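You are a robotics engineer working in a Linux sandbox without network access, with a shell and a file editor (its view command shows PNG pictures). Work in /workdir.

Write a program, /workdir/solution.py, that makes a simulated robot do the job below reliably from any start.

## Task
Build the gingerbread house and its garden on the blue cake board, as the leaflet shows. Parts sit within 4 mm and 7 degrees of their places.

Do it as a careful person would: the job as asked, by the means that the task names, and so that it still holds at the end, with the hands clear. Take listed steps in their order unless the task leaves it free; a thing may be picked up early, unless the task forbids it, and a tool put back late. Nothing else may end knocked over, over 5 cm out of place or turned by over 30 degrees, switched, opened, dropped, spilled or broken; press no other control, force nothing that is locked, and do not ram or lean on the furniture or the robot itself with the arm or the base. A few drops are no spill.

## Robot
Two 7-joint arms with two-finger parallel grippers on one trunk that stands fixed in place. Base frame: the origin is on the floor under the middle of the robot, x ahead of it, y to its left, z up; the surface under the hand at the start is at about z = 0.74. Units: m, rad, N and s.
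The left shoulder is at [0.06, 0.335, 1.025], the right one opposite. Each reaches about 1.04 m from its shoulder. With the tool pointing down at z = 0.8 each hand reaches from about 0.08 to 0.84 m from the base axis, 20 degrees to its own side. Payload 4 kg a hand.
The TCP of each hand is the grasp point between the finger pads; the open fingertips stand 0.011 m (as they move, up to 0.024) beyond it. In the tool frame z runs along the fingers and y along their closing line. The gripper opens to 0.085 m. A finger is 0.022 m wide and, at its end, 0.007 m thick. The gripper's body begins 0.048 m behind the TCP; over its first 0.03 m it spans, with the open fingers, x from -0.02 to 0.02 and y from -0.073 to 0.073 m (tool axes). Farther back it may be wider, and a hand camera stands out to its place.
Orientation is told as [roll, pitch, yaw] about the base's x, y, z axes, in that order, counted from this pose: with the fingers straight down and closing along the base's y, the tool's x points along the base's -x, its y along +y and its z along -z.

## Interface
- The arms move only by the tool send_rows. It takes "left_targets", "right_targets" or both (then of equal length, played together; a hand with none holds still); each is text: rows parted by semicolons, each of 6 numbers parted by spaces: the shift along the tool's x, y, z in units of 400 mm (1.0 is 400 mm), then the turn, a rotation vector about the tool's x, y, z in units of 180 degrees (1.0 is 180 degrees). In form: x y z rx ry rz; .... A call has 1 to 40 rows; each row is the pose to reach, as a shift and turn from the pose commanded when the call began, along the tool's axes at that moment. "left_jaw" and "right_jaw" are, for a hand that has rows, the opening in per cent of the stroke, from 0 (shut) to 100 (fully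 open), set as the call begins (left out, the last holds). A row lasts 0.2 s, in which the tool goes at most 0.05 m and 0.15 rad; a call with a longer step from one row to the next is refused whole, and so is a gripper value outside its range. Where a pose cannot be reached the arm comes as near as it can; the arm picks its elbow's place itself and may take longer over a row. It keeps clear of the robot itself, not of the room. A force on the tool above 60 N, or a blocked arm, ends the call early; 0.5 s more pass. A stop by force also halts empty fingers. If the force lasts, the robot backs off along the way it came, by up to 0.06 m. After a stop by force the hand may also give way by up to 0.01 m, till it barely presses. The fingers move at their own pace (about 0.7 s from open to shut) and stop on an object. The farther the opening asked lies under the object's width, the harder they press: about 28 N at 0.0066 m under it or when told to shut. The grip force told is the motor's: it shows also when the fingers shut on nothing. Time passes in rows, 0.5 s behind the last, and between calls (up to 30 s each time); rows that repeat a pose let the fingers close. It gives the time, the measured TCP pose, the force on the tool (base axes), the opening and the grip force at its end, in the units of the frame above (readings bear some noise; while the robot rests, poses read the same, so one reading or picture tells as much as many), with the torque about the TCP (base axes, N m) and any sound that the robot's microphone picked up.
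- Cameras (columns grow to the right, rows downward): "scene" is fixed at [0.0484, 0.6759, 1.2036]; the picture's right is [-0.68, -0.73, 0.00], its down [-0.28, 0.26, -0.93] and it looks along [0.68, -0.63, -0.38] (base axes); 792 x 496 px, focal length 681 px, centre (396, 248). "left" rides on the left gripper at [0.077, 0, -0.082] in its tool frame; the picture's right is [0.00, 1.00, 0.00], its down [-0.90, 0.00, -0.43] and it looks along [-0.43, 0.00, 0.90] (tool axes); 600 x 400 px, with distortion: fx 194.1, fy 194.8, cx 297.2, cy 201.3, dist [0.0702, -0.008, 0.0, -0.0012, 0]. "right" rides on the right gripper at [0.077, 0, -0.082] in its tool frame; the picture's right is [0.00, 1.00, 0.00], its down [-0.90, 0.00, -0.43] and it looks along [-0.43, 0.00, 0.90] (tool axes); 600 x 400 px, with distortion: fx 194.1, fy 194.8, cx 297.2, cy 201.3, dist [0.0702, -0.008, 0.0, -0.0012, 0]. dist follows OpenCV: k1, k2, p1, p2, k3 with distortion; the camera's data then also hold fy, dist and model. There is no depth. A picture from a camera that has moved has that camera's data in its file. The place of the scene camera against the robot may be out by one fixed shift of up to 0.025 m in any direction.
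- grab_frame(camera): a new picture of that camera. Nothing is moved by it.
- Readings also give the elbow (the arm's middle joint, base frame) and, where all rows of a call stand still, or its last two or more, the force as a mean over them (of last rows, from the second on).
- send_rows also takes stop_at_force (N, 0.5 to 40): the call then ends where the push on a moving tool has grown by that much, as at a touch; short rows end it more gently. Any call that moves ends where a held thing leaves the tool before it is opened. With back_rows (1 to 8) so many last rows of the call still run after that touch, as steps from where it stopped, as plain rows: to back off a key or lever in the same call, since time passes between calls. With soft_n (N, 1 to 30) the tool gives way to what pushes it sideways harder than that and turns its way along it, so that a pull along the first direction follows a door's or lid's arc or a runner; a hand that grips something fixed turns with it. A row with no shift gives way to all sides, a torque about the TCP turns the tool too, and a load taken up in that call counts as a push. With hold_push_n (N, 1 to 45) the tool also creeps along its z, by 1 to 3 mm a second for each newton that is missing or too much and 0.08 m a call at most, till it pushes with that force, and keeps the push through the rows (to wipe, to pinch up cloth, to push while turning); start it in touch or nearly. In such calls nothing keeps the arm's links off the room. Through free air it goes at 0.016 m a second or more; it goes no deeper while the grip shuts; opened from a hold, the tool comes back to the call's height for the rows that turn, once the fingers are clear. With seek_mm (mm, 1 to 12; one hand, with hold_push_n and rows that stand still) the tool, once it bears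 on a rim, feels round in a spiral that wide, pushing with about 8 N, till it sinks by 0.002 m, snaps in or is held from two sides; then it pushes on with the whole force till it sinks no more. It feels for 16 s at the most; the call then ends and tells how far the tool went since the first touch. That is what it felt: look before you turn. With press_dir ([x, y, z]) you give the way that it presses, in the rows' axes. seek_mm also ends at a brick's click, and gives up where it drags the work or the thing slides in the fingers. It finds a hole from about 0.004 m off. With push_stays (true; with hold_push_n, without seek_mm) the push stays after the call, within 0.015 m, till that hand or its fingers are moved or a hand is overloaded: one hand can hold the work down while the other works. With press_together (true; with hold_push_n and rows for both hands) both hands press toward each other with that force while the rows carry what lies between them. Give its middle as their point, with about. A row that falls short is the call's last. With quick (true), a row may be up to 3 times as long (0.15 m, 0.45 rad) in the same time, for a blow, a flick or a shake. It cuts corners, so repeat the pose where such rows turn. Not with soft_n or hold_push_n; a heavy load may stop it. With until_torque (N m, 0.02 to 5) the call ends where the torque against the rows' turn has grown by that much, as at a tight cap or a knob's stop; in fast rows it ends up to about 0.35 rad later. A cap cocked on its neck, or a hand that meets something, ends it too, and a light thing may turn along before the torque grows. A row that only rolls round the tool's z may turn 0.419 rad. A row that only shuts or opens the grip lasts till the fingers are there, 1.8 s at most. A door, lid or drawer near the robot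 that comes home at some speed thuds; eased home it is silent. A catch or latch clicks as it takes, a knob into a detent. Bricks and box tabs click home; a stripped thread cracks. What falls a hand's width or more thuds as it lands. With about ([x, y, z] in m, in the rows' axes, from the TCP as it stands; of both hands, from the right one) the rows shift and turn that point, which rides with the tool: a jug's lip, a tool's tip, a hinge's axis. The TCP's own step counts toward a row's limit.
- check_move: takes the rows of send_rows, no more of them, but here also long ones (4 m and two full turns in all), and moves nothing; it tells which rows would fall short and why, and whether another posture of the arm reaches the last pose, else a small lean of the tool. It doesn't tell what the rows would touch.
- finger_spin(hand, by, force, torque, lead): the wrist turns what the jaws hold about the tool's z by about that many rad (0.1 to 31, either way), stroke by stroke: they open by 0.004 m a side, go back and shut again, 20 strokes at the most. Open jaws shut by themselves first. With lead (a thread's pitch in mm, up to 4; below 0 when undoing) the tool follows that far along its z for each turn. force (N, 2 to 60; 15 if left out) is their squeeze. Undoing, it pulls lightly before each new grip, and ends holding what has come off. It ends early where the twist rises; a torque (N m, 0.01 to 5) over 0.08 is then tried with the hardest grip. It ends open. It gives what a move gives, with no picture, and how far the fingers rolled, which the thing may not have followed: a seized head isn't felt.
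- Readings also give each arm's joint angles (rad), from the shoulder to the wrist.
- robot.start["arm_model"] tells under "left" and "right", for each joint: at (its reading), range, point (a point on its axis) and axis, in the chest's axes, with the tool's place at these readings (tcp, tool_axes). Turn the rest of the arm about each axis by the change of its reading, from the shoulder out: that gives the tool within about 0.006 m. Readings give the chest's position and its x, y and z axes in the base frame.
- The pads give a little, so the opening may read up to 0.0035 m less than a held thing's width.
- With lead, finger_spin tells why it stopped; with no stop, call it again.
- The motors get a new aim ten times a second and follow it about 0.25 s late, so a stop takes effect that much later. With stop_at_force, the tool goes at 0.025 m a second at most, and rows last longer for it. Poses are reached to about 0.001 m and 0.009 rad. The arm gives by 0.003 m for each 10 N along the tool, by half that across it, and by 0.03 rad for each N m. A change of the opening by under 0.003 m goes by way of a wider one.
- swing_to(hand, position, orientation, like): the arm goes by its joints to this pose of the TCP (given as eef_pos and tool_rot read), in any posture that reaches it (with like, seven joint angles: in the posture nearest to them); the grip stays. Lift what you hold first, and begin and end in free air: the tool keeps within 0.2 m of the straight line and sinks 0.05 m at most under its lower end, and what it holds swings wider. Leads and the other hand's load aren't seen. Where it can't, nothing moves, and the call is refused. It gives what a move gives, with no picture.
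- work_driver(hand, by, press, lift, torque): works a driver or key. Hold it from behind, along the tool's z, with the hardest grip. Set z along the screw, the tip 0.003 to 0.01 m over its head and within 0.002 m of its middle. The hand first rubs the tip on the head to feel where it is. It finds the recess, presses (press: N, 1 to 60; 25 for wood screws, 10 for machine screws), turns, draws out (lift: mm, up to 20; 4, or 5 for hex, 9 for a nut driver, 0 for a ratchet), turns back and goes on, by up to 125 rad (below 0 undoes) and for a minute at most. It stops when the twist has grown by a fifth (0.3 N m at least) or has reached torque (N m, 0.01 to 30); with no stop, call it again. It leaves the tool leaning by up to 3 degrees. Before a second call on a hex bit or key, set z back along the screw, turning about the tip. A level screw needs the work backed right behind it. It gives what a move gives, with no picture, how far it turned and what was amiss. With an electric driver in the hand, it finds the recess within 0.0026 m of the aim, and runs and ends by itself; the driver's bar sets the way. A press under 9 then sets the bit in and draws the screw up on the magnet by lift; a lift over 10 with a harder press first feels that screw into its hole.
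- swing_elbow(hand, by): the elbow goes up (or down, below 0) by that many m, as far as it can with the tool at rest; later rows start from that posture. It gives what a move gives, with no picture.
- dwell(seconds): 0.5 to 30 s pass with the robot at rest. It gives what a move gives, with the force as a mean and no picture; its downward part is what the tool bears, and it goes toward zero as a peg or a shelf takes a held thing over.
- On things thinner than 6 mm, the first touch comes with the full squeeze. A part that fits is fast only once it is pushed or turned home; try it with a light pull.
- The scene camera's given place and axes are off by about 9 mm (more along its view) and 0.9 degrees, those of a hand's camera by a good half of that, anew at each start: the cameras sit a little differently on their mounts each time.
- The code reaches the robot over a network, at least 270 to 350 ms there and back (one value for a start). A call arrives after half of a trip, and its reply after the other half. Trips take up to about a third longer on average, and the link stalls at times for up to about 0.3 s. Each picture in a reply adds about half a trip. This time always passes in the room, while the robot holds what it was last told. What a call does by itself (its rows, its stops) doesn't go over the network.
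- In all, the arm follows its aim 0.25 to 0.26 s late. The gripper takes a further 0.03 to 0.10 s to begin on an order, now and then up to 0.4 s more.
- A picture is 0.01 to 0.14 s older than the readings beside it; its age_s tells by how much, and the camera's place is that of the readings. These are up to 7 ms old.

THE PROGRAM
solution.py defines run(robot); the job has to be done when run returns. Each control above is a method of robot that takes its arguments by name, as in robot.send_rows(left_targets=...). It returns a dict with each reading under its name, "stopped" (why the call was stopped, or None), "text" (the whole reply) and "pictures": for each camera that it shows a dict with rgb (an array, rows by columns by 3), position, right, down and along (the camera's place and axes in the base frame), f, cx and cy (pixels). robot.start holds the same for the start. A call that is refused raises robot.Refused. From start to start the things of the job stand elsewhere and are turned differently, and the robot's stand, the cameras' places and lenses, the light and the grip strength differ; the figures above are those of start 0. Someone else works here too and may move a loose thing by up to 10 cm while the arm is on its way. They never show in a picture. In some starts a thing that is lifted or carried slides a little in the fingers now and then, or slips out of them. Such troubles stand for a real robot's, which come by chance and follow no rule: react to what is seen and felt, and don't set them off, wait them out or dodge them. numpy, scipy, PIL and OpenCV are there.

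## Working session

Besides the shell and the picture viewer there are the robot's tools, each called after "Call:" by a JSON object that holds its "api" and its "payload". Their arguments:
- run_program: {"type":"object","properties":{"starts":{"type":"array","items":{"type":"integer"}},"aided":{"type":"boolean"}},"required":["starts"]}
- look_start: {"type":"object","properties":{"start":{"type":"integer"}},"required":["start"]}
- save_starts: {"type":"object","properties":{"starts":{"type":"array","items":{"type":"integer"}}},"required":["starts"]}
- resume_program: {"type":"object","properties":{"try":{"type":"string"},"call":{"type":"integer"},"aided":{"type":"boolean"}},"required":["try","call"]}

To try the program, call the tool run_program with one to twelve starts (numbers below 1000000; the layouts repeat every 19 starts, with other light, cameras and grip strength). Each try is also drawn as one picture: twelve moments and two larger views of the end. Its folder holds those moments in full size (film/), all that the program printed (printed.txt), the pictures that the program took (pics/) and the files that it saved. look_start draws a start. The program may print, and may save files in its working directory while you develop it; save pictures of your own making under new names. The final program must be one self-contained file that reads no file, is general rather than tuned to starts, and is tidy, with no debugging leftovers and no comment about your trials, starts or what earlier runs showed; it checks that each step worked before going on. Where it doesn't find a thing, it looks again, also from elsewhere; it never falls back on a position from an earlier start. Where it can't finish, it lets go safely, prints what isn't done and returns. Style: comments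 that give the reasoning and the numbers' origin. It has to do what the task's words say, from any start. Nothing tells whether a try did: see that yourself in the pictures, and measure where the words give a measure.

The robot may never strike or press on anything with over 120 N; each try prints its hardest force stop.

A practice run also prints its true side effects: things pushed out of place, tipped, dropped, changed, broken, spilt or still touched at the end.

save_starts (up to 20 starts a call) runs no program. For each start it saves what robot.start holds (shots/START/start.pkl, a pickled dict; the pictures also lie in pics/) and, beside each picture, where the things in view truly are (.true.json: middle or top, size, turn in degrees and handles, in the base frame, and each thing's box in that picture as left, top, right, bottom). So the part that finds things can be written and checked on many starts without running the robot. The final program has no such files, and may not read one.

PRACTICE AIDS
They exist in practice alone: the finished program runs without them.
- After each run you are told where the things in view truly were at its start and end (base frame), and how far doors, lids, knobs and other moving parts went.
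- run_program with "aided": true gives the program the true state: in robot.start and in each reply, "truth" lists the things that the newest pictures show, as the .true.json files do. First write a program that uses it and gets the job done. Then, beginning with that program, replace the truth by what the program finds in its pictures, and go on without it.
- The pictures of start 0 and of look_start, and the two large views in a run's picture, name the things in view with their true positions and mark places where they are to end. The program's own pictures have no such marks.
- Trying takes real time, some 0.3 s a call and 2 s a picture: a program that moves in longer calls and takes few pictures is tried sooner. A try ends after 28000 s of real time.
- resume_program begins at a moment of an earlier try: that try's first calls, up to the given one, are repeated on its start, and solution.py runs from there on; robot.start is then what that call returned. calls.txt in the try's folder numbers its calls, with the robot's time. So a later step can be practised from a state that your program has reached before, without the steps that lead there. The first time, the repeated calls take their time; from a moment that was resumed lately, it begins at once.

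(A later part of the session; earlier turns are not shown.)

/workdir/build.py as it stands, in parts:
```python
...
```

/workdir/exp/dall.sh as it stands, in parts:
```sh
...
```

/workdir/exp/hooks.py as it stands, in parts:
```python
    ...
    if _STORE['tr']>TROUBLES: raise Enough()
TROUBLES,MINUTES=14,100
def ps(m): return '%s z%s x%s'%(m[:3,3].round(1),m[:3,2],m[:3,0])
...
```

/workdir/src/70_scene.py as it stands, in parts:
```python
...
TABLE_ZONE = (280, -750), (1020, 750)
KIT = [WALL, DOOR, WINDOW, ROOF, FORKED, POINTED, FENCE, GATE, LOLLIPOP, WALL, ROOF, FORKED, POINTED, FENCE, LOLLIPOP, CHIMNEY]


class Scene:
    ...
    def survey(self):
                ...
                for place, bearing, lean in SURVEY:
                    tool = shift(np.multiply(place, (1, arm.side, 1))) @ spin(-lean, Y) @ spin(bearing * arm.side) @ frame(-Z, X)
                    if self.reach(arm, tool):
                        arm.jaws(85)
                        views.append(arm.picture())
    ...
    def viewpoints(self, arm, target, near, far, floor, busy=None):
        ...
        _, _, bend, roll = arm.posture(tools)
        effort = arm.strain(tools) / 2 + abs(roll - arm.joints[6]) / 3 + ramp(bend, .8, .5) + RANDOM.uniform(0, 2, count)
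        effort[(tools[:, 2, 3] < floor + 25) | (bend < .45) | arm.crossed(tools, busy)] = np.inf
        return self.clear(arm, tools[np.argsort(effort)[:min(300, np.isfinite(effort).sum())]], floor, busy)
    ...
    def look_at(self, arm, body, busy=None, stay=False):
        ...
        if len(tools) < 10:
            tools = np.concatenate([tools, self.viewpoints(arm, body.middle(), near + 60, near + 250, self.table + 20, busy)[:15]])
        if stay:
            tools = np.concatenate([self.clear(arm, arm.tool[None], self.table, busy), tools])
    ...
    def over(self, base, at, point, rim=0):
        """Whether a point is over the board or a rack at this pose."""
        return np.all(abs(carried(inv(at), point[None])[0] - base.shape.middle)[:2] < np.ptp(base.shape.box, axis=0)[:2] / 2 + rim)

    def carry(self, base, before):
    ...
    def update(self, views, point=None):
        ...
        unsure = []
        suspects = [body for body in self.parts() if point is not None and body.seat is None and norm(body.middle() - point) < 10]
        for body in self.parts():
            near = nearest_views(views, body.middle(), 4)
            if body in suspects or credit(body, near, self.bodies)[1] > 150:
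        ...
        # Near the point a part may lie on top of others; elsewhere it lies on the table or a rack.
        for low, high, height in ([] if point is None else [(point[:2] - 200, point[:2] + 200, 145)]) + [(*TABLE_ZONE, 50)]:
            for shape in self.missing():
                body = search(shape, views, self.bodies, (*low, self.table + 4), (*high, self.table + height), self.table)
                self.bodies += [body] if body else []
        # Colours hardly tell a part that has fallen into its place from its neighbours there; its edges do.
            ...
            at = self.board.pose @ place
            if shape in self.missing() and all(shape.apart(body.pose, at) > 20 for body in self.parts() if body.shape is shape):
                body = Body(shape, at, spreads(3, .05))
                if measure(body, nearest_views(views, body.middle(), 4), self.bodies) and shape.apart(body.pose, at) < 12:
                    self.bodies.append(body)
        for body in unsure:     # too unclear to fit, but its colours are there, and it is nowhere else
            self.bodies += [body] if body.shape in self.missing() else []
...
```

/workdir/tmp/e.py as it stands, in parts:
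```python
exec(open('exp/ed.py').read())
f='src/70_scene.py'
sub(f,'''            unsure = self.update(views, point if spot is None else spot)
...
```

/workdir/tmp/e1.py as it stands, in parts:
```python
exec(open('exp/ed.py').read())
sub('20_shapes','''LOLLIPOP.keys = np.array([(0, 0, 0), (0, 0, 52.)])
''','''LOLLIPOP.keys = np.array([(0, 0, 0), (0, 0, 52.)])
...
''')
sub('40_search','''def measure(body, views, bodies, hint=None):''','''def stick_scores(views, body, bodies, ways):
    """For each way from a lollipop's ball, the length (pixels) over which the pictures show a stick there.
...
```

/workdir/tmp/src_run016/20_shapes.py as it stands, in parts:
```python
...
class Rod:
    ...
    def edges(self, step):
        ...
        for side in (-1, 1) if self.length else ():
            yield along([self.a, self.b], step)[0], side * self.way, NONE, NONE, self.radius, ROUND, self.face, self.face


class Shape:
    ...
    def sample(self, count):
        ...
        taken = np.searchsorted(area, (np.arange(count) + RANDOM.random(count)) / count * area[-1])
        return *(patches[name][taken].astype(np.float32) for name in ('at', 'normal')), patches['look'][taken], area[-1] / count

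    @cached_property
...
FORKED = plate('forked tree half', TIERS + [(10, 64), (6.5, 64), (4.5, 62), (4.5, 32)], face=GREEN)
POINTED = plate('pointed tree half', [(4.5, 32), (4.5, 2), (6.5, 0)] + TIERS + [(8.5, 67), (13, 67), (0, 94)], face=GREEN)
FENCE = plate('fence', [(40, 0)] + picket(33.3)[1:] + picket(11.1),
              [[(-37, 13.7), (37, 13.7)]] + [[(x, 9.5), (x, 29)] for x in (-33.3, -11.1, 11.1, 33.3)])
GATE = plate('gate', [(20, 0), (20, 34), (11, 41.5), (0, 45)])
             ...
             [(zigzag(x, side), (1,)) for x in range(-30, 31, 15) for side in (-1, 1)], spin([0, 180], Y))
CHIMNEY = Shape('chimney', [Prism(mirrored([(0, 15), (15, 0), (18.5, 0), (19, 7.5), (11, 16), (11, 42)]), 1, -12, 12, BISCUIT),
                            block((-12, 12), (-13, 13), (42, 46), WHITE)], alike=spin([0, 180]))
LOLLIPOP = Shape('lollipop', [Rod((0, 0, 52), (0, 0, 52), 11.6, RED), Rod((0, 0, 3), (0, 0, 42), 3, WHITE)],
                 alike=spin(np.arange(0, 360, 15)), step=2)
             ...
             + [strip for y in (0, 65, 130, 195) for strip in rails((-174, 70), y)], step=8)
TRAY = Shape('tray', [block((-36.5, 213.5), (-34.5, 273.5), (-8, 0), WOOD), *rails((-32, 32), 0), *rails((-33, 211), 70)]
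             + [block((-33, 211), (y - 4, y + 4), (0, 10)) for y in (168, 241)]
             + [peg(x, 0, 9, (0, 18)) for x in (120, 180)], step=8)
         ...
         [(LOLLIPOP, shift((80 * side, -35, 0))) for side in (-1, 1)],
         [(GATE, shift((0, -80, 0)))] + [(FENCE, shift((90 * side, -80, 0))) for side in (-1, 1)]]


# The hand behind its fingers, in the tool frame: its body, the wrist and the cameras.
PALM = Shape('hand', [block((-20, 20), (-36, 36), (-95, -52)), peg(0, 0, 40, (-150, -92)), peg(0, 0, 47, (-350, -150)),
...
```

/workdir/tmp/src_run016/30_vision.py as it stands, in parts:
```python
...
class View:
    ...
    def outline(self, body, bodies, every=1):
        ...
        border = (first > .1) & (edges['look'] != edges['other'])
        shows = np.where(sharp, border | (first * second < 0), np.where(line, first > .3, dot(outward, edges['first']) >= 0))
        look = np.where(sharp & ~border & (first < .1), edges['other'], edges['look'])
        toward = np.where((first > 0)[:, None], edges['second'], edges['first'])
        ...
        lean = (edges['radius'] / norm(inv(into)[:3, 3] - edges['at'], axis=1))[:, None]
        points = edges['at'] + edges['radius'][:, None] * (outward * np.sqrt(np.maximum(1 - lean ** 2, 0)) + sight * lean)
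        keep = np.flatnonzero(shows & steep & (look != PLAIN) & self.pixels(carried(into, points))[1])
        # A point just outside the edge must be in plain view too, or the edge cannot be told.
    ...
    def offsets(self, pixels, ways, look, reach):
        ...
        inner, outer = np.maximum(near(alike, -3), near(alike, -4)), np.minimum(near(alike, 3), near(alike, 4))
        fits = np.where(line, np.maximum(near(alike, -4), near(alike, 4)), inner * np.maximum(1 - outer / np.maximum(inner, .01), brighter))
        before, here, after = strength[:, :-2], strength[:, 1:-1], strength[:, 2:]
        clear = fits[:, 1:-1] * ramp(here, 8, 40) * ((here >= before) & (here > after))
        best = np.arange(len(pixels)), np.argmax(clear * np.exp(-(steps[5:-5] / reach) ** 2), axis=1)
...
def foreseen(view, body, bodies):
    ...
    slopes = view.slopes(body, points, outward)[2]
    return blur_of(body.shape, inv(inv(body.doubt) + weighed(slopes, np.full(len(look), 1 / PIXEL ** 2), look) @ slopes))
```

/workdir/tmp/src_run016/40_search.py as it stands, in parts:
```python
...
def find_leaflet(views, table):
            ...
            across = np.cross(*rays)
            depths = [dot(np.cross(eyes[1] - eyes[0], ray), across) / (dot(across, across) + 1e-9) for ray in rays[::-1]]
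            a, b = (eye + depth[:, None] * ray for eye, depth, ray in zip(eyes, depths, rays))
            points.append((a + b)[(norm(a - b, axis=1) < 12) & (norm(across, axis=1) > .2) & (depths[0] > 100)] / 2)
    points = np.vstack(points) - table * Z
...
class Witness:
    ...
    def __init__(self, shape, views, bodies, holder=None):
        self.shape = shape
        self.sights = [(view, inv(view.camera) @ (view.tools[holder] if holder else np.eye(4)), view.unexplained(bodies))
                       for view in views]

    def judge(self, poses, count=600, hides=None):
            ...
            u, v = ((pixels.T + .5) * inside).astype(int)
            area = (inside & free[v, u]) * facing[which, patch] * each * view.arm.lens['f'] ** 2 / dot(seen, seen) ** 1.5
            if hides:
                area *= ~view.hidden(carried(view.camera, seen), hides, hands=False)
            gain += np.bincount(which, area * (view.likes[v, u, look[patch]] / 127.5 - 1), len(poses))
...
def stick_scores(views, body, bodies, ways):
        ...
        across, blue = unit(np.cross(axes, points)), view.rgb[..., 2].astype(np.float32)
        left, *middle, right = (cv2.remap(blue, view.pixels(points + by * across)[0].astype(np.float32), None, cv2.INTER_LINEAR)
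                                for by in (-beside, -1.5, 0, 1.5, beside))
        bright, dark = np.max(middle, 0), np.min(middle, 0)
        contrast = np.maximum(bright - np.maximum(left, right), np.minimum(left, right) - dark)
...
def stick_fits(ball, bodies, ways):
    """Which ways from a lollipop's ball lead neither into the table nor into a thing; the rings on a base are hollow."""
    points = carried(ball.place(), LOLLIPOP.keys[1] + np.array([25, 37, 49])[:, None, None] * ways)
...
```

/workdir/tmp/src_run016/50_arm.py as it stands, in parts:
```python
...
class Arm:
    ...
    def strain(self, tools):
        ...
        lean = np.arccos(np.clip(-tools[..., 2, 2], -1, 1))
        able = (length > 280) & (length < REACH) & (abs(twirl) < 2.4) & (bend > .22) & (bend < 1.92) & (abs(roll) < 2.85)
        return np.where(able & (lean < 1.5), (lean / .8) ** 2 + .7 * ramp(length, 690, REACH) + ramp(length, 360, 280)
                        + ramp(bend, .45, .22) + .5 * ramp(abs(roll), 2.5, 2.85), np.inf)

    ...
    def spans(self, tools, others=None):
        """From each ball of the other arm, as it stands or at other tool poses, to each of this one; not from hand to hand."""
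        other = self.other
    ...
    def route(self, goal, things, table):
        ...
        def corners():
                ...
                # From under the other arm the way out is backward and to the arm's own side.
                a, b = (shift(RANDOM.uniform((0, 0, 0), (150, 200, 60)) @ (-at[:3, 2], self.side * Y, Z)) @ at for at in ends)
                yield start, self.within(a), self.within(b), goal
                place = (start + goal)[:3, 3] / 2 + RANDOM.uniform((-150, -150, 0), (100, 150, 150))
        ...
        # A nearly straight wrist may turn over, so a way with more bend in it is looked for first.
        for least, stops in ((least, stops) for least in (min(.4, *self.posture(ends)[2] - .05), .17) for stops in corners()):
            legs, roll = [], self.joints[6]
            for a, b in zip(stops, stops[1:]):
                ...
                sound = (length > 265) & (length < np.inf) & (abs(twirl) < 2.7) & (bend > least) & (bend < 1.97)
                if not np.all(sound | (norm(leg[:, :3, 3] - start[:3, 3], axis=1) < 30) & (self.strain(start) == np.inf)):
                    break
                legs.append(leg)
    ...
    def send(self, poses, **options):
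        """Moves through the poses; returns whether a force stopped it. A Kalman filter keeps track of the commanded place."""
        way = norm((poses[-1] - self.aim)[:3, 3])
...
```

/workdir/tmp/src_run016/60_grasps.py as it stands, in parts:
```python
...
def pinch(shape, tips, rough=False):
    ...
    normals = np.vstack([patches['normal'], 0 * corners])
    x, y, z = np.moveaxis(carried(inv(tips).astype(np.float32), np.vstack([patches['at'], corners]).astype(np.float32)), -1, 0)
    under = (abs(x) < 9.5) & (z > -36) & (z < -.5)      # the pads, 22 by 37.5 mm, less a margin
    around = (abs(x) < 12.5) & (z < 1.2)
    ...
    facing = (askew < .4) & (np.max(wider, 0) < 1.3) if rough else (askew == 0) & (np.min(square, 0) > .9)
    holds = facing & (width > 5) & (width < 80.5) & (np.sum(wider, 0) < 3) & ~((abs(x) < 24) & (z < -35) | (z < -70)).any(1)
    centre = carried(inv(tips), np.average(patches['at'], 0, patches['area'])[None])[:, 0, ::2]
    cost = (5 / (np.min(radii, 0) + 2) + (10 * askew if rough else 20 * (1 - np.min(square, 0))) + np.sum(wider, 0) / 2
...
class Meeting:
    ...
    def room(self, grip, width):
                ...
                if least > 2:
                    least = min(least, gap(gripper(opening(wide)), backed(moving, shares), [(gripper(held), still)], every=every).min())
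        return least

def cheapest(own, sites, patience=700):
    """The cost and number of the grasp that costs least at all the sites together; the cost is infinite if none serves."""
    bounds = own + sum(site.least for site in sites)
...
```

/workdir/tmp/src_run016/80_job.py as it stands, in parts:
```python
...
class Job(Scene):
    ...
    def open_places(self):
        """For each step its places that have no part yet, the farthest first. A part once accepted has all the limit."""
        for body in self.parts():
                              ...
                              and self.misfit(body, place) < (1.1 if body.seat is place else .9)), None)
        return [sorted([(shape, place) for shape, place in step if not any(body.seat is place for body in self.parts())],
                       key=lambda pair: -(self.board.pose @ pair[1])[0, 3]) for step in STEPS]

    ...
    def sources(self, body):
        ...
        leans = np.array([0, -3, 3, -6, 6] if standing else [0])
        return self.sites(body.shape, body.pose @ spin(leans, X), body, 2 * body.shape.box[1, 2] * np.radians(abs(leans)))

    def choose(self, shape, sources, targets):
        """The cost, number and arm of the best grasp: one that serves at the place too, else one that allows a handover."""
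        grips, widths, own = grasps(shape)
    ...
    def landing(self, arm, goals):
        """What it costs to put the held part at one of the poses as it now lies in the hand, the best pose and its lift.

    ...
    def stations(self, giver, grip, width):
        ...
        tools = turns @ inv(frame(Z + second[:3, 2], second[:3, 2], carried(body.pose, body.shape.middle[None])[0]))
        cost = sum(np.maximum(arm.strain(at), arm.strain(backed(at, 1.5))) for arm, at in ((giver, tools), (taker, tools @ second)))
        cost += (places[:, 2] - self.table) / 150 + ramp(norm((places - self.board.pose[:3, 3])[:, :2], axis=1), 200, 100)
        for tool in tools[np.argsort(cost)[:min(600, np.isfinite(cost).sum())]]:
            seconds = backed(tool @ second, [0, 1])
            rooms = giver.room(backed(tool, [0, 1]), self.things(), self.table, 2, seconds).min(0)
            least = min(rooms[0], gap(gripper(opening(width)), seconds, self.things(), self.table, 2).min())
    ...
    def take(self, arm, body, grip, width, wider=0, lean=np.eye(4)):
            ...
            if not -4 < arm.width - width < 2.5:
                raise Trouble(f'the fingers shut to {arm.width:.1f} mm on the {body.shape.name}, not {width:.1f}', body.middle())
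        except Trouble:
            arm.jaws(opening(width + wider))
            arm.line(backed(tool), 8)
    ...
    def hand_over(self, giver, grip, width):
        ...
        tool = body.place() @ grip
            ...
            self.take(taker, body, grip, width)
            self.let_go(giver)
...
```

```bash
cd /workdir && cat > tmp/tidy1.py <<'EOF'
exec(open('exp/ed.py').read())
S='20_shapes'
sub(S,"""            yield along([self.a, self.b], step)[0], side * self.way, NONE, NONE, self.radius, ROUND, self.face, self.face
""","""            centres = along([self.a, self.b], step)[0]
            yield centres, side * self.way, NONE, NONE, self.radius, ROUND, self.face, self.face
""")
sub(S,"""        return *(patches[name][taken].astype(np.float32) for name in ('at', 'normal')), patches['look'][taken], area[-1] / count
""","""        at, normal = (patches[name][taken].astype(np.float32) for name in ('at', 'normal'))
        return at, normal, patches['look'][taken], area[-1] / count
""")
sub(S,"""POINTED = plate('pointed tree half', [(4.5, 32), (4.5, 2), (6.5, 0)] + TIERS + [(8.5, 67), (13, 67), (0, 94)], face=GREEN)
""","""POINTED = plate('pointed tree half', [(4.5, 32), (4.5, 2), (6.5, 0)] + TIERS + [(8.5, 67), (13, 67), (0, 94)],
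                face=GREEN)
""")
sub(S,"""CHIMNEY = Shape('chimney', [Prism(mirrored([(0, 15), (15, 0), (18.5, 0), (19, 7.5), (11, 16), (11, 42)]), 1, -12, 12, BISCUIT),
                            block((-12, 12), (-13, 13), (42, 46), WHITE)], alike=spin([0, 180]))
""","""SADDLE = mirrored([(0, 15), (15, 0), (18.5, 0), (19, 7.5), (11, 16), (11, 42)])
CHIMNEY = Shape('chimney', [Prism(SADDLE, 1, -12, 12, BISCUIT), block((-12, 12), (-13, 13), (42, 46), WHITE)],
                alike=spin([0, 180]))
""")
sub(S,"""TRAY = Shape('tray', [block((-36.5, 213.5), (-34.5, 273.5), (-8, 0), WOOD), *rails((-32, 32), 0), *rails((-33, 211), 70)]
""","""TRAY = Shape('tray', [block((-36.5, 213.5), (-34.5, 273.5), (-8, 0), WOOD)]
             + rails((-32, 32), 0) + rails((-33, 211), 70)
""")
sub(S,"""for side in (-1, 1)]]


# The hand behind""","""for side in (-1, 1)]]

# The hand behind""")
S='30_vision'
sub(S,"""        shows = np.where(sharp, border | (first * second < 0), np.where(line, first > .3, dot(outward, edges['first']) >= 0))
""","""        shows = np.select([sharp, line], [border | (first * second < 0), first > .3], dot(outward, edges['first']) >= 0)
""")
sub(S,"""        points = edges['at'] + edges['radius'][:, None] * (outward * np.sqrt(np.maximum(1 - lean ** 2, 0)) + sight * lean)
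""","""        radial = outward * np.sqrt(np.maximum(1 - lean ** 2, 0)) + sight * lean
        points = edges['at'] + edges['radius'][:, None] * radial
""")
sub(S,"""        fits = np.where(line, np.maximum(near(alike, -4), near(alike, 4)), inner * np.maximum(1 - outer / np.maximum(inner, .01), brighter))
""","""        fits = np.where(line, np.maximum(near(alike, -4), near(alike, 4)),
                        inner * np.maximum(1 - outer / np.maximum(inner, .01), brighter))
""")
sub(S,"""    return blur_of(body.shape, inv(inv(body.doubt) + weighed(slopes, np.full(len(look), 1 / PIXEL ** 2), look) @ slopes))
""","""    gained = weighed(slopes, np.full(len(look), 1 / PIXEL ** 2), look) @ slopes
    return blur_of(body.shape, inv(inv(body.doubt) + gained))
""")
S='40_search'
sub(S,"""            depths = [dot(np.cross(eyes[1] - eyes[0], ray), across) / (dot(across, across) + 1e-9) for ray in rays[::-1]]
""","""            depths = [dot(np.cross(eyes[1] - eyes[0], ray), across) / (dot(across, across) + 1e-9)
                      for ray in rays[::-1]]
""")
sub(S,"""        self.sights = [(view, inv(view.camera) @ (view.tools[holder] if holder else np.eye(4)), view.unexplained(bodies))
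                       for view in views]
""","""        self.sights = [(view, inv(view.camera) @ view.tools.get(holder, np.eye(4)), view.unexplained(bodies))
                       for view in views]
""")
sub(S,"""            area = (inside & free[v, u]) * facing[which, patch] * each * view.arm.lens['f'] ** 2 / dot(seen, seen) ** 1.5
""","""            area = (inside & free[v, u]) * facing[which, patch] * each * view.arm.lens['f'] ** 2
            area /= dot(seen, seen) ** 1.5
""")
sub(S,"""        left, *middle, right = (cv2.remap(blue, view.pixels(points + by * across)[0].astype(np.float32), None, cv2.INTER_LINEAR)
                                for by in (-beside, -1.5, 0, 1.5, beside))
""","""        stripes = [view.pixels(points + by * across)[0].astype(np.float32) for by in (-beside, -1.5, 0, 1.5, beside)]
        left, *middle, right = (cv2.remap(blue, stripe, None, cv2.INTER_LINEAR) for stripe in stripes)
""")
sub(S,"""Which ways from a lollipop's ball lead neither into the table nor into a thing; the rings on a base are hollow.""",
"""Which ways from a lollipop's ball lead neither into the table nor into a thing; a base's rings are hollow.""")
S='50_arm'
sub(S,"""        able = (length > 280) & (length < REACH) & (abs(twirl) < 2.4) & (bend > .22) & (bend < 1.92) & (abs(roll) < 2.85)
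        return np.where(able & (lean < 1.5), (lean / .8) ** 2 + .7 * ramp(length, 690, REACH) + ramp(length, 360, 280)
""","""        able = (length > 280) & (length < REACH) & (lean < 1.5)
        able &= (abs(twirl) < 2.4) & (bend > .22) & (bend < 1.92) & (abs(roll) < 2.85)      # short of the joints' ends
        return np.where(able, (lean / .8) ** 2 + .7 * ramp(length, 690, REACH) + ramp(length, 360, 280)
""")
sub(S,"""From each ball of the other arm, as it stands or at other tool poses, to each of this one; not from hand to hand.""",
"""From each ball of the other arm, now or at other tool poses, to each of this one; not from hand to hand.""")
sub(S,"""                a, b = (shift(RANDOM.uniform((0, 0, 0), (150, 200, 60)) @ (-at[:3, 2], self.side * Y, Z)) @ at for at in ends)
""","""                a, b = (shift(RANDOM.uniform(NONE, (150, 200, 60)) @ (-at[:3, 2], self.side * Y, Z)) @ at
                        for at in ends)
""")
sub(S,"""        for least, stops in ((least, stops) for least in (min(.4, *self.posture(ends)[2] - .05), .17) for stops in corners()):
""","""        bends = min(.4, *self.posture(ends)[2] - .05), .17
        for least, stops in ((least, stops) for least in bends for stops in corners()):
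""")
sub(S,"""                if not np.all(sound | (norm(leg[:, :3, 3] - start[:3, 3], axis=1) < 30) & (self.strain(start) == np.inf)):
""","""                escaping = (norm(leg[:, :3, 3] - start[:3, 3], axis=1) < 30) & (self.strain(start) == np.inf)
                if not np.all(sound | escaping):
""")
sub(S,"""Moves through the poses; returns whether a force stopped it. A Kalman filter keeps track of the commanded place.""",
"""Moves through the poses; returns whether a force stopped it. A Kalman filter tracks the commanded place.""")
S='60_grasps'
sub(S,"""    x, y, z = np.moveaxis(carried(inv(tips).astype(np.float32), np.vstack([patches['at'], corners]).astype(np.float32)), -1, 0)
""","""    points = np.vstack([patches['at'], corners]).astype(np.float32)
    x, y, z = np.moveaxis(carried(inv(tips).astype(np.float32), points), -1, 0)
""")
sub(S,"""    holds = facing & (width > 5) & (width < 80.5) & (np.sum(wider, 0) < 3) & ~((abs(x) < 24) & (z < -35) | (z < -70)).any(1)
""","""    too_deep = ((abs(x) < 24) & (z < -35) | (z < -70)).any(1)
    holds = facing & (width > 5) & (width < 80.5) & (np.sum(wider, 0) < 3) & ~too_deep
""")
sub(S,"""                    least = min(least, gap(gripper(opening(wide)), backed(moving, shares), [(gripper(held), still)], every=every).min())
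""","""                    rooms = gap(gripper(opening(wide)), backed(moving, shares), [(gripper(held), still)], every=every)
                    least = min(least, rooms.min())
""")
sub(S,"""The cost and number of the grasp that costs least at all the sites together; the cost is infinite if none serves.""",
"""The cost and number of the grasp that costs least at all the sites together; infinite if none serves.""")
S='70_scene'
sub(S,"""KIT = [WALL, DOOR, WINDOW, ROOF, FORKED, POINTED, FENCE, GATE, LOLLIPOP, WALL, ROOF, FORKED, POINTED, FENCE, LOLLIPOP, CHIMNEY]
""","""# All parts, in the order in which they are searched for: the chimney last, since its shape fits into the others.
KIT = [WALL, DOOR, WINDOW, ROOF, FORKED, POINTED, FENCE, GATE, LOLLIPOP,
       WALL, ROOF, FORKED, POINTED, FENCE, LOLLIPOP, CHIMNEY]
""")
sub(S,"""                    tool = shift(np.multiply(place, (1, arm.side, 1))) @ spin(-lean, Y) @ spin(bearing * arm.side) @ frame(-Z, X)
                    if self.reach(arm, tool):
""","""                    turned = spin(-lean, Y) @ spin(bearing * arm.side) @ frame(-Z, X)
                    if self.reach(arm, shift(np.multiply(place, (1, arm.side, 1))) @ turned):
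""")
sub(S,"""        effort = arm.strain(tools) / 2 + abs(roll - arm.joints[6]) / 3 + ramp(bend, .8, .5) + RANDOM.uniform(0, 2, count)
""","""        effort = arm.strain(tools) / 2 + abs(roll - arm.joints[6]) / 3 + ramp(bend, .8, .5) + 2 * RANDOM.random(count)
""")
sub(S,"""            tools = np.concatenate([tools, self.viewpoints(arm, body.middle(), near + 60, near + 250, self.table + 20, busy)[:15]])
""","""            farther = self.viewpoints(arm, body.middle(), near + 60, near + 250, self.table + 20, busy)
            tools = np.concatenate([tools, farther[:15]])
""")
sub(S,"""        return np.all(abs(carried(inv(at), point[None])[0] - base.shape.middle)[:2] < np.ptp(base.shape.box, axis=0)[:2] / 2 + rim)
""","""        local = carried(inv(at), point[None])[0] - base.shape.middle
        return np.all((abs(local) < np.ptp(base.shape.box, axis=0) / 2 + rim)[:2])
""")
sub(S,"""        suspects = [body for body in self.parts() if point is not None and body.seat is None and norm(body.middle() - point) < 10]
""","""        suspects = [body for body in self.parts()
                    if point is not None and body.seat is None and norm(body.middle() - point) < 10]
""")
sub(S,"""        for low, high, height in ([] if point is None else [(point[:2] - 200, point[:2] + 200, 145)]) + [(*TABLE_ZONE, 50)]:
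            for shape in self.missing():
                body = search(shape, views, self.bodies, (*low, self.table + 4), (*high, self.table + height), self.table)
""","""        zones = [] if point is None else [(point[:2] - 200, point[:2] + 200, self.table + 145)]
        for low, high, top in zones + [(*TABLE_ZONE, self.table + 50)]:
            for shape in self.missing():
                body = search(shape, views, self.bodies, (*low, self.table + 4), (*high, top), self.table)
""")
sub(S,"""            if shape in self.missing() and all(shape.apart(body.pose, at) > 20 for body in self.parts() if body.shape is shape):
                body = Body(shape, at, spreads(3, .05))
                if measure(body, nearest_views(views, body.middle(), 4), self.bodies) and shape.apart(body.pose, at) < 12:
                    self.bodies.append(body)
""","""            taken = any(body.shape is shape and shape.apart(body.pose, at) <= 20 for body in self.parts())
            if shape in self.missing() and not taken:
                body = Body(shape, at, spreads(3, .05))
                seen = measure(body, nearest_views(views, body.middle(), 4), self.bodies)
                self.bodies += [body] if seen and shape.apart(body.pose, at) < 12 else []
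""")
S='80_job'
sub(S,"""For each step its places that have no part yet, the farthest first. A part once accepted has all the limit.""",
"""For each step its places that have no part yet, the farthest first. An accepted part has all the limit.""")
sub(S,"""        return [sorted([(shape, place) for shape, place in step if not any(body.seat is place for body in self.parts())],
""","""        seats = [body.seat for body in self.parts()]
        return [sorted([(shape, place) for shape, place in step if not any(seat is place for seat in seats)],
""")
sub(S,"""        return self.sites(body.shape, body.pose @ spin(leans, X), body, 2 * body.shape.box[1, 2] * np.radians(abs(leans)))
""","""        wider = 2 * body.shape.box[1, 2] * np.radians(abs(leans))
        return self.sites(body.shape, body.pose @ spin(leans, X), body, wider)
""")
sub(S,"""The cost, number and arm of the best grasp: one that serves at the place too, else one that allows a handover.""",
"""The cost, number and arm of the best grasp: one that serves at the place too, else one for a handover.""")
sub(S,"""What it costs to put the held part at one of the poses as it now lies in the hand, the best pose and its lift.""",
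"""What it costs to put the held part at one of the poses as it lies in the hand, the best pose and its lift.""")
sub(S,"""        cost = sum(np.maximum(arm.strain(at), arm.strain(backed(at, 1.5))) for arm, at in ((giver, tools), (taker, tools @ second)))
        cost += (places[:, 2] - self.table) / 150 + ramp(norm((places - self.board.pose[:3, 3])[:, :2], axis=1), 200, 100)
""","""        cost = sum(np.maximum(arm.strain(at), arm.strain(backed(at, 1.5)))
                   for arm, at in ((giver, tools), (taker, tools @ second)))
        above_board = ramp(norm((places - self.board.pose[:3, 3])[:, :2], axis=1), 200, 100)
        cost += (places[:, 2] - self.table) / 150 + above_board
""")
sub(S,"""                raise Trouble(f'the fingers shut to {arm.width:.1f} mm on the {body.shape.name}, not {width:.1f}', body.middle())
""","""                raise Trouble(f'the fingers shut to {arm.width:.1f} mm on the {body.shape.name}, not {width:.1f}',
                              body.middle())
""")
sub(S,"""        if Meeting(body.shape, inv(body.pose), giver.width).room(grip, width) > 1 and taker.strain(backed(tool, [0, 1])).max() < np.inf:
""","""        room = Meeting(body.shape, inv(body.pose), giver.width).room(grip, width)
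        if room > 1 and taker.strain(backed(tool, [0, 1])).max() < np.inf:
""")
sub(S,"""        if not measure(body, views, self.bodies) or blur_of(body.shape, body.doubt) > 1.5 or exact and self.misfit(body, place) > .6:
""","""        seen = measure(body, views, self.bodies) and blur_of(body.shape, body.doubt) <= 1.5
        if not seen or exact and self.misfit(body, place) > .6:
""")
sub(S,"""        if not measure(body, views, self.bodies) or blur_of(body.shape, body.doubt) > 2 or self.misfit(body, place) > .75:
""","""        seen = measure(body, views, self.bodies) and blur_of(body.shape, body.doubt) <= 2
        if not seen or self.misfit(body, place) > .75:
""")
sub(S,"""                poses[1::20] = tray.pose @ shift(np.linspace((5, 204.5, 13.5), (175, 204.5, 13.5), count // 20)) @ spin(90, X)
""","""                across = np.linspace((5, 204.5, 13.5), (175, 204.5, 13.5), count // 20)
                poses[1::20] = tray.pose @ shift(across) @ spin(90, X)
""")
sub(S,"""            if body not in but and gap(shape, leaving(at, way)[::2], [(body.shape, there)]).min() < (0 if loose else -2.5):
""","""            least = 0 if loose else -2.5    # seated parts are meant to touch
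            if body not in but and gap(shape, leaving(at, way)[::2], [(body.shape, there)]).min() < least:
""")
sub(S,"""        gaps = gap(BOARD, shift(np.outer(np.arange(0, self.first_place[0] - before[0, 3] - 41, -5), X)) @ before, others)
""","""        steps = np.arange(0, self.first_place[0] - before[0, 3] - 41, -5)
        gaps = gap(BOARD, shift(np.outer(steps, X)) @ before, others)
""")
sub(S,"""        rings, yaws, leans = zip(*itertools.product([place for _, place in STEPS[6]], range(0, 360, 15), range(-30, 31, 10)))
        tips = shift(np.outer(2 + 11 * abs(np.sin(np.radians(leans))), Z)) @ rings @ spin(yaws) @ spin(leans, Y) @ frame(-Z, X)
""","""        rings = [place for shape, place in sum(STEPS, []) if shape is LOLLIPOP]
        rings, yaws, leans = zip(*itertools.product(rings, range(0, 360, 15), range(-30, 31, 10)))
        heights = 2 + 11 * abs(np.sin(np.radians(leans)))
        tips = shift(np.outer(heights, Z)) @ rings @ spin(yaws) @ spin(leans, Y) @ frame(-Z, X)
""")
sub(S,"""        strays = [body for body in self.parts() if body.seat is None and self.over(self.board, self.board.pose, body.middle(), 10)]
        likes = [arm.held] if arm else [body for body in strays if body.shape is shape][:1]
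        likes = likes or [body for body in self.parts() if body.shape is shape and body.seat is None]
""","""        loose = [body for body in self.parts() if body.seat is None]
        strays = [body for body in loose if self.over(self.board, self.board.pose, body.middle(), 10)]
        likes = [arm.held] if arm else [body for body in strays if body.shape is shape][:1]
        likes = likes or [body for body in loose if body.shape is shape]
""")
EOF
python tmp/tidy1.py && awk 'length>120 {print FILENAME":"FNR": "length": "$0}' src/*.py | cut -c5- ; python build.py && bash exp/dall.sh 0 17; for n in 0 17; do diff <(sed 's/ t[0-9]*$//; s/cpu.*//' tmp/base$n.txt) <(sed 's/ t[0-9]*$//; s/cpu.*//' tmp/d$n.txt) | head -5; done
```

```text
2320 lines
d0.txt:      choose 7.8 right 10.4s
d0.txt:      choose 8.4 right 10.3s
d0.txt:== done 0 True calls 315 rows 2059 pics 127 cpu 86 MB 286
d17.txt:      choose 31.4 right 12.7s
d17.txt:== done 17 True calls 335 rows 2163 pics 134 cpu 83 MB 280
2c2
<       choose 0.2 left 0.3s
---
>       choose 0.2 left 0.5s
5c5
23c23
<       choose 1.3 right 0.3s
---
>       choose 1.3 right 0.4s
39,40c39,40
```

```bash
cd /workdir && sed -i 's/TROUBLES,MINUTES=14,100/TROUBLES,MINUTES=16,140/' exp/hooks.py && rm -rf tmp/src_run016 && cp -r src tmp/src_run016 && python build.py exp/hooks.py
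```

```text
2432 lines
```

Call:
{"api": "run_program", "payload": {"starts": [9,12,15,35,18,19,22,24]}}

```text
start 9: the program ran to its end; ended at 2459 s after 1540 calls; force stops 0; side effects: none; picture: runs/016_start9/film.png
truly, at the start (base frame, m): blue cake board middle [0.639, 0.054, 0.752], turned -90.0 degrees; gingerbread door gable middle [0.568, 0.345, 0.797], turned -106.0 degrees; gingerbread window gable middle [0.631, 0.327, 0.797], turned -106.0 degrees; gingerbread wall middle [0.443, 0.381, 0.776], turned -106.0 degrees; forked tree half middle [0.481, 0.511, 0.78], turned -106.0 degrees; pointed tree half middle [0.606, 0.475, 0.795], turned -106.0 degrees; gingerbread fence middle [0.53, -0.183, 0.766], turned -90.0 degrees; gingerbread roof panel middle [0.709, -0.195, 0.768], turned 7.0 degrees; lollipop middle [0.437, -0.033, 0.748], turned 179.0 degrees; gingerbread wall middle [0.506, 0.363, 0.776], turned -106.0 degrees; forked tree half middle [0.543, 0.493, 0.78], turned -106.0 degrees; pointed tree half middle [0.668, 0.457, 0.795], turned -106.0 degrees; gingerbread fence middle [0.53, -0.307, 0.766], turned -90.0 degrees; gingerbread roof panel middle [0.659, -0.352, 0.77], turned 139.0 degrees; lollipop middle [0.371, -0.319, 0.74], turned 108.0 degrees; gingerbread gate middle [0.46, -0.157, 0.77], turned -90.0 degrees
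truly, at the end (base frame, m): blue cake board middle [0.639, 0.054, 0.752], turned -90.0 degrees; gingerbread door gable middle [0.621, 0.054, 0.801], turned -90.0 degrees; gingerbread window gable middle [0.705, 0.054, 0.801], turned 90.0 degrees; gingerbread wall middle [0.663, 0.019, 0.78], turned 180.0 degrees; forked tree half middle [0.669, -0.054, 0.784], turned 90.0 degrees; pointed tree half middle [0.669, 0.163, 0.799], turned -180.0 degrees; gingerbread fence middle [0.559, 0.145, 0.77], turned -91.0 degrees; gingerbread roof panel middle [0.663, 0.09, 0.831], turned 90.0 degrees; lollipop middle [0.603, 0.134, 0.784], turned -26.0 degrees; gingerbread wall middle [0.663, 0.091, 0.78], turned 180.0 degrees; forked tree half middle [0.668, 0.163, 0.784], turned -90.0 degrees; pointed tree half middle [0.668, -0.054, 0.799], turned 179.0 degrees; gingerbread fence middle [0.558, -0.036, 0.77], turned -90.0 degrees; gingerbread roof panel middle [0.665, 0.018, 0.831], turned 90.0 degrees; lollipop middle [0.604, -0.026, 0.784], turned -177.0 degrees; gingerbread gate middle [0.558, 0.055, 0.774], turned 90.0 degrees

start 12: the program ran to its end; ended at 1842 s after 1177 calls; force stops 0; side effects: none; picture: runs/016_start12/film.png
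truly, at the start (base frame, m): blue cake board middle [0.631, -0.024, 0.752], turned 92.0 degrees; gingerbread door gable middle [0.657, 0.319, 0.797], turned -78.0 degrees; gingerbread window gable middle [0.721, 0.334, 0.797], turned -78.0 degrees; gingerbread wall middle [0.53, 0.291, 0.776], turned -78.0 degrees; forked tree half middle [0.501, 0.423, 0.78], turned -78.0 degrees; pointed tree half middle [0.628, 0.451, 0.795], turned -78.0 degrees; gingerbread fence middle [0.589, -0.284, 0.766], turned -87.0 degrees; gingerbread roof panel middle [0.814, -0.294, 0.762], turned 97.0 degrees; lollipop middle [0.624, -0.362, 0.756], turned 8.0 degrees; gingerbread wall middle [0.594, 0.305, 0.776], turned -78.0 degrees; forked tree half middle [0.565, 0.437, 0.78], turned -78.0 degrees; pointed tree half middle [0.692, 0.465, 0.795], turned -78.0 degrees; gingerbread fence middle [0.597, -0.408, 0.766], turned -87.0 degrees; gingerbread roof panel middle [0.766, -0.441, 0.77], turned 161.0 degrees; lollipop middle [0.487, -0.066, 0.748], turned -23.0 degrees; gingerbread gate middle [0.518, -0.262, 0.77], turned -87.0 degrees
truly, at the end (base frame, m): blue cake board middle [0.631, -0.023, 0.752], turned 92.0 degrees; gingerbread door gable middle [0.647, -0.022, 0.801], turned -88.0 degrees; gingerbread window gable middle [0.563, -0.025, 0.801], turned 92.0 degrees; gingerbread wall middle [0.606, -0.06, 0.78], turned -178.0 degrees; pointed tree half middle [0.604, -0.132, 0.799], turned -178.0 degrees; gingerbread fence middle [0.714, -0.111, 0.77], turned -88.0 degrees; gingerbread roof panel middle [0.604, 0.013, 0.831], turned 92.0 degrees; lollipop middle [0.663, 0.058, 0.784], turned -98.0 degrees; gingerbread wall middle [0.604, 0.012, 0.78], turned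 2.0 degrees; forked tree half middle [0.596, 0.084, 0.784], turned 92.0 degrees; pointed tree half middle [0.596, 0.085, 0.799], turned -178.0 degrees; gingerbread fence middle [0.708, 0.07, 0.77], turned -88.0 degrees; gingerbread roof panel middle [0.607, -0.059, 0.831], turned 92.0 degrees; gingerbread gate middle [0.711, -0.021, 0.774], turned -88.0 degrees; gingerbread chimney middle [0.605, -0.023, 0.867], turned 92.0 degrees; cooling rack middle [0.616, 0.364, 0.748], turned -78.0 degrees

start 15: the program ran to its end; ended at 2033 s after 1285 calls; force stops 0; side effects: none; picture: runs/016_start15/film.png
truly, at the start (base frame, m): blue cake board middle [0.681, -0.04, 0.752], turned -85.0 degrees; gingerbread door gable middle [0.638, 0.243, 0.797], turned -88.0 degrees; gingerbread window gable middle [0.703, 0.245, 0.797], turned -88.0 degrees; gingerbread wall middle [0.508, 0.239, 0.776], turned -88.0 degrees; forked tree half middle [0.504, 0.374, 0.78], turned -88.0 degrees; pointed tree half middle [0.634, 0.378, 0.795], turned -88.0 degrees; gingerbread fence middle [0.571, -0.278, 0.766], turned -90.0 degrees; gingerbread roof panel middle [0.672, -0.281, 0.77], turned -113.0 degrees; lollipop middle [0.435, -0.207, 0.747], turned -20.0 degrees; gingerbread wall middle [0.573, 0.241, 0.776], turned -88.0 degrees; forked tree half middle [0.569, 0.376, 0.78], turned -88.0 degrees; pointed tree half middle [0.699, 0.38, 0.795], turned -88.0 degrees; gingerbread fence middle [0.571, -0.402, 0.766], turned -90.0 degrees; gingerbread roof panel middle [0.707, -0.427, 0.77], turned 93.0 degrees; lollipop middle [0.494, -0.082, 0.748], turned -171.0 degrees; gingerbread gate middle [0.501, -0.252, 0.77], turned -90.0 degrees
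truly, at the end (base frame, m): blue cake board middle [0.681, -0.04, 0.752], turned -85.0 degrees; gingerbread door gable middle [0.664, -0.04, 0.801], turned 95.0 degrees; gingerbread window gable middle [0.747, -0.033, 0.801], turned -85.0 degrees; pointed tree half middle [0.701, 0.071, 0.799], turned 6.0 degrees; gingerbread roof panel middle [0.704, -0.001, 0.831], turned -85.0 degrees; gingerbread wall middle [0.703, -0.001, 0.78], turned 6.0 degrees; forked tree half middle [0.7, 0.071, 0.784], turned 95.0 degrees; gingerbread fence middle [0.593, 0.043, 0.77], turned 96.0 degrees; lollipop middle [0.638, 0.037, 0.784], turned 54.0 degrees; gingerbread gate middle [0.602, -0.047, 0.774], turned 97.0 degrees; cooling rack middle [0.621, -0.34, 0.751], turned -90.0 degrees; cooling rack middle [0.607, 0.294, 0.748], turned -88.0 degrees

start 35: the program ran to its end; ended at 1895 s after 1199 calls; force stops 0; side effects: none; picture: runs/016_start35/film.png
truly, at the start (base frame, m): blue cake board middle [0.648, 0.161, 0.752], turned -89.0 degrees; gingerbread door gable middle [0.673, 0.443, 0.797], turned -84.0 degrees; gingerbread window gable middle [0.737, 0.45, 0.797], turned -84.0 degrees; gingerbread wall middle [0.543, 0.429, 0.776], turned -84.0 degrees; forked tree half middle [0.529, 0.563, 0.78], turned -84.0 degrees; pointed tree half middle [0.658, 0.577, 0.795], turned -84.0 degrees; gingerbread fence middle [0.582, -0.082, 0.766], turned -97.0 degrees; gingerbread roof panel middle [0.711, -0.099, 0.77], turned -97.0 degrees; lollipop middle [0.878, -0.17, 0.748], turned -14.0 degrees; gingerbread wall middle [0.608, 0.436, 0.776], turned -84.0 degrees; forked tree half middle [0.593, 0.57, 0.78], turned -84.0 degrees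; pointed tree half middle [0.723, 0.585, 0.795], turned -84.0 degrees; gingerbread fence middle [0.568, -0.205, 0.766], turned -97.0 degrees; gingerbread roof panel middle [0.654, -0.311, 0.763], turned 177.0 degrees; lollipop middle [0.494, -0.196, 0.756], turned -60.0 degrees; gingerbread gate middle [0.515, -0.048, 0.77], turned -97.0 degrees
truly, at the end (base frame, m): blue cake board middle [0.648, 0.161, 0.752], turned -89.0 degrees; gingerbread door gable middle [0.631, 0.161, 0.801], turned -90.0 degrees; gingerbread window gable middle [0.715, 0.162, 0.801], turned 91.0 degrees; gingerbread wall middle [0.673, 0.125, 0.78], turned -179.0 degrees; forked tree half middle [0.679, 0.053, 0.784], turned -89.0 degrees; pointed tree half middle [0.679, 0.053, 0.799], turned 0.0 degrees; gingerbread fence middle [0.568, 0.07, 0.77], turned 91.0 degrees; gingerbread roof panel middle [0.67, 0.198, 0.831], turned 90.0 degrees; lollipop middle [0.611, 0.241, 0.784], turned 41.0 degrees; gingerbread wall middle [0.672, 0.197, 0.78], turned -179.0 degrees; forked tree half middle [0.677, 0.27, 0.784], turned 91.0 degrees; pointed tree half middle [0.677, 0.27, 0.799], turned -179.0 degrees; gingerbread fence middle [0.566, 0.251, 0.77], turned -89.0 degrees; gingerbread roof panel middle [0.673, 0.126, 0.831], turned -90.0 degrees; lollipop middle [0.613, 0.081, 0.784], turned 134.0 degrees; gingerbread gate middle [0.567, 0.16, 0.774], turned 90.0 degrees

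start 18: the program ran to its end; ended at 1834 s after 1187 calls; force stops 0; side effects: none; picture: runs/016_start18/film.png
truly, at the start (base frame, m): blue cake board middle [0.56, 0.052, 0.752], turned -92.0 degrees; gingerbread door gable middle [0.608, 0.327, 0.797], turned -82.0 degrees; gingerbread window gable middle [0.672, 0.336, 0.797], turned -82.0 degrees; gingerbread wall middle [0.479, 0.309, 0.776], turned -82.0 degrees; forked tree half middle [0.46, 0.442, 0.78], turned -82.0 degrees; pointed tree half middle [0.589, 0.461, 0.795], turned -82.0 degrees; gingerbread fence middle [0.53, -0.233, 0.766], turned -90.0 degrees; gingerbread roof panel middle [0.669, -0.245, 0.77], turned 96.0 degrees; lollipop middle [0.562, -0.283, 0.76], turned 97.0 degrees; gingerbread wall middle [0.544, 0.318, 0.776], turned -82.0 degrees; forked tree half middle [0.525, 0.451, 0.78], turned -82.0 degrees; pointed tree half middle [0.653, 0.47, 0.795], turned -82.0 degrees; gingerbread fence middle [0.53, -0.357, 0.766], turned -90.0 degrees; gingerbread roof panel middle [0.681, -0.444, 0.763], turned 101.0 degrees; lollipop middle [0.417, -0.205, 0.751], turned -131.0 degrees; gingerbread gate middle [0.46, -0.207, 0.77], turned -90.0 degrees
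truly, at the end (base frame, m): blue cake board middle [0.56, 0.052, 0.752], turned -92.0 degrees; gingerbread door gable middle [0.542, 0.053, 0.801], turned -91.0 degrees; gingerbread window gable middle [0.626, 0.051, 0.801], turned -91.0 degrees; gingerbread wall middle [0.585, 0.087, 0.78], turned 179.0 degrees; forked tree half middle [0.593, 0.159, 0.784], turned -92.0 degrees; gingerbread fence middle [0.482, 0.145, 0.77], turned -91.0 degrees; gingerbread roof panel middle [0.586, 0.088, 0.831], turned -91.0 degrees; lollipop middle [0.527, 0.133, 0.784], turned 59.0 degrees; gingerbread wall middle [0.584, 0.015, 0.78], turned 179.0 degrees; forked tree half middle [0.586, -0.057, 0.784], turned 88.0 degrees; pointed tree half middle [0.585, -0.058, 0.799], turned -1.0 degrees; gingerbread fence middle [0.476, -0.036, 0.77], turned 88.0 degrees; gingerbread roof panel middle [0.583, 0.016, 0.831], turned 89.0 degrees; lollipop middle [0.524, -0.029, 0.784], turned 126.0 degrees; gingerbread gate middle [0.479, 0.055, 0.774], turned 88.0 degrees; gingerbread chimney middle [0.585, 0.052, 0.867], turned -91.0 degrees

start 19: the program ran to its end; ended at 2016 s after 1238 calls; force stops 0; side effects: none; picture: runs/016_start19/film.png
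truly, at the start (base frame, m): blue cake board middle [0.683, 0.052, 0.752], turned -84.0 degrees; gingerbread door gable middle [0.728, 0.308, 0.797], turned -93.0 degrees; gingerbread window gable middle [0.792, 0.305, 0.797], turned -93.0 degrees; gingerbread wall middle [0.598, 0.313, 0.776], turned -93.0 degrees; forked tree half middle [0.604, 0.448, 0.78], turned -93.0 degrees; pointed tree half middle [0.734, 0.443, 0.795], turned -93.0 degrees; gingerbread fence middle [0.623, -0.264, 0.766], turned -89.0 degrees; gingerbread roof panel middle [0.779, -0.235, 0.77], turned 77.0 degrees; lollipop middle [0.527, -0.306, 0.752], turned -101.0 degrees; gingerbread wall middle [0.663, 0.311, 0.776], turned -93.0 degrees; forked tree half middle [0.669, 0.445, 0.78], turned -93.0 degrees; pointed tree half middle [0.798, 0.44, 0.795], turned -93.0 degrees; gingerbread fence middle [0.625, -0.388, 0.766], turned -89.0 degrees; gingerbread roof panel middle [0.711, -0.384, 0.769], turned 19.0 degrees; lollipop middle [0.493, -0.393, 0.748], turned 145.0 degrees; gingerbread gate middle [0.552, -0.239, 0.77], turned -89.0 degrees
truly, at the end (base frame, m): blue cake board middle [0.683, 0.052, 0.752], turned -84.0 degrees; gingerbread door gable middle [0.665, 0.051, 0.801], turned 96.0 degrees; gingerbread window gable middle [0.749, 0.06, 0.801], turned 96.0 degrees; gingerbread wall middle [0.711, 0.019, 0.78], turned -174.0 degrees; forked tree half middle [0.701, 0.163, 0.784], turned -84.0 degrees; pointed tree half middle [0.724, -0.053, 0.799], turned -174.0 degrees; gingerbread fence middle [0.612, -0.046, 0.77], turned 96.0 degrees; gingerbread roof panel middle [0.704, 0.092, 0.831], turned 96.0 degrees; lollipop middle [0.639, 0.128, 0.784], turned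 -177.0 degrees; gingerbread wall middle [0.703, 0.091, 0.78], turned 6.0 degrees; forked tree half middle [0.723, -0.053, 0.784], turned -84.0 degrees; pointed tree half middle [0.701, 0.164, 0.799], turned -174.0 degrees; gingerbread fence middle [0.594, 0.134, 0.77], turned 96.0 degrees; gingerbread roof panel middle [0.712, 0.02, 0.831], turned -84.0 degrees; lollipop middle [0.656, -0.031, 0.784], turned 108.0 degrees; gingerbread gate middle [0.603, 0.044, 0.774], turned 96.0 degrees

start 22: the program ran to its end; ended at 1821 s after 1120 calls; force stops 0; side effects: none; picture: runs/016_start22/film.png
truly, at the start (base frame, m): blue cake board middle [0.521, 0.02, 0.752], turned 175.0 degrees; gingerbread door gable middle [0.587, 0.317, 0.797], turned -73.0 degrees; gingerbread window gable middle [0.649, 0.336, 0.797], turned -73.0 degrees; gingerbread wall middle [0.463, 0.28, 0.776], turned -73.0 degrees; forked tree half middle [0.423, 0.409, 0.78], turned -73.0 degrees; pointed tree half middle [0.548, 0.447, 0.795], turned -73.0 degrees; gingerbread fence middle [0.473, -0.271, 0.766], turned -82.0 degrees; gingerbread roof panel middle [0.613, -0.163, 0.763], turned -103.0 degrees; lollipop middle [0.372, -0.319, 0.752], turned -86.0 degrees; gingerbread wall middle [0.525, 0.299, 0.776], turned -73.0 degrees; forked tree half middle [0.486, 0.428, 0.78], turned -73.0 degrees; pointed tree half middle [0.61, 0.465, 0.795], turned -73.0 degrees; gingerbread fence middle [0.489, -0.393, 0.766], turned -82.0 degrees; gingerbread roof panel middle [0.64, -0.469, 0.764], turned -164.0 degrees; lollipop middle [0.518, -0.351, 0.756], turned 15.0 degrees; gingerbread gate middle [0.4, -0.254, 0.77], turned -82.0 degrees
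truly, at the end (base frame, m): blue cake board middle [0.521, 0.02, 0.752], turned 175.0 degrees; gingerbread door gable middle [0.523, 0.037, 0.801], turned -4.0 degrees; gingerbread window gable middle [0.515, -0.047, 0.801], turned -5.0 degrees; gingerbread wall middle [0.555, -0.008, 0.78], turned -96.0 degrees; forked tree half middle [0.626, -0.021, 0.784], turned -5.0 degrees; pointed tree half middle [0.626, -0.02, 0.799], turned 85.0 degrees; gingerbread fence middle [0.619, 0.091, 0.77], turned 175.0 degrees; gingerbread roof panel middle [0.555, -0.008, 0.831], turned 175.0 degrees; lollipop middle [0.604, 0.048, 0.784], turned 55.0 degrees; gingerbread wall middle [0.483, -0.002, 0.78], turned -96.0 degrees; forked tree half middle [0.411, -0.001, 0.784], turned -5.0 degrees; pointed tree half middle [0.412, -0.001, 0.799], turned -95.0 degrees; gingerbread fence middle [0.438, 0.108, 0.77], turned 175.0 degrees; gingerbread roof panel middle [0.483, -0.002, 0.831], turned -5.0 degrees; lollipop middle [0.445, 0.062, 0.784], turned 46.0 degrees; gingerbread gate middle [0.529, 0.099, 0.774], turned -4.0 degrees

start 24: the program ran to its end; ended at 950 s after 601 calls; force stops 0; side effects: none; picture: runs/016_start24/film.png
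truly, at the start (base frame, m): blue cake board middle [0.638, 0.068, 0.752], turned -92.0 degrees; gingerbread door gable middle [0.612, 0.374, 0.797], turned -70.0 degrees; gingerbread window gable middle [0.673, 0.397, 0.797], turned -70.0 degrees; gingerbread wall middle [0.489, 0.33, 0.776], turned -70.0 degrees; forked tree half middle [0.443, 0.457, 0.78], turned -70.0 degrees; pointed tree half middle [0.565, 0.501, 0.795], turned -70.0 degrees; gingerbread fence middle [0.541, -0.173, 0.766], turned -92.0 degrees; gingerbread roof panel middle [0.75, -0.252, 0.762], turned 16.0 degrees; lollipop middle [0.566, -0.448, 0.748], turned 66.0 degrees; gingerbread wall middle [0.551, 0.352, 0.776], turned -70.0 degrees; forked tree half middle [0.504, 0.479, 0.78], turned -70.0 degrees; pointed tree half middle [0.626, 0.524, 0.795], turned -70.0 degrees; gingerbread fence middle [0.537, -0.297, 0.766], turned -92.0 degrees; gingerbread roof panel middle [0.621, -0.321, 0.769], turned 178.0 degrees; lollipop middle [0.423, -0.046, 0.748], turned -100.0 degrees; gingerbread gate middle [0.472, -0.144, 0.77], turned -92.0 degrees
truly, at the end (base frame, m): blue cake board middle [0.638, 0.068, 0.752], turned -92.0 degrees; gingerbread door gable middle [0.612, 0.374, 0.797], turned -70.0 degrees; gingerbread window gable middle [0.504, 0.142, 0.789], turned 96.0 degrees; gingerbread wall middle [0.665, 0.103, 0.78], turned 178.0 degrees; forked tree half middle [0.443, 0.457, 0.78], turned -70.0 degrees; pointed tree half middle [0.565, 0.501, 0.795], turned -70.0 degrees; gingerbread fence middle [0.541, -0.173, 0.766], turned -92.0 degrees; gingerbread roof panel middle [0.75, -0.252, 0.762], turned 16.0 degrees; lollipop middle [0.566, -0.448, 0.748], turned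 66.0 degrees; gingerbread wall middle [0.662, 0.005, 0.765], turned -1.0 degrees; forked tree half middle [0.504, 0.479, 0.78], turned -70.0 degrees; pointed tree half middle [0.626, 0.524, 0.795], turned -70.0 degrees; gingerbread fence middle [0.537, -0.297, 0.766], turned -92.0 degrees; gingerbread roof panel middle [0.621, -0.321, 0.769], turned 178.0 degrees; lollipop middle [0.423, -0.046, 0.748], turned -100.0 degrees; gingerbread gate middle [0.472, -0.144, 0.77], turned -92.0 degrees
```

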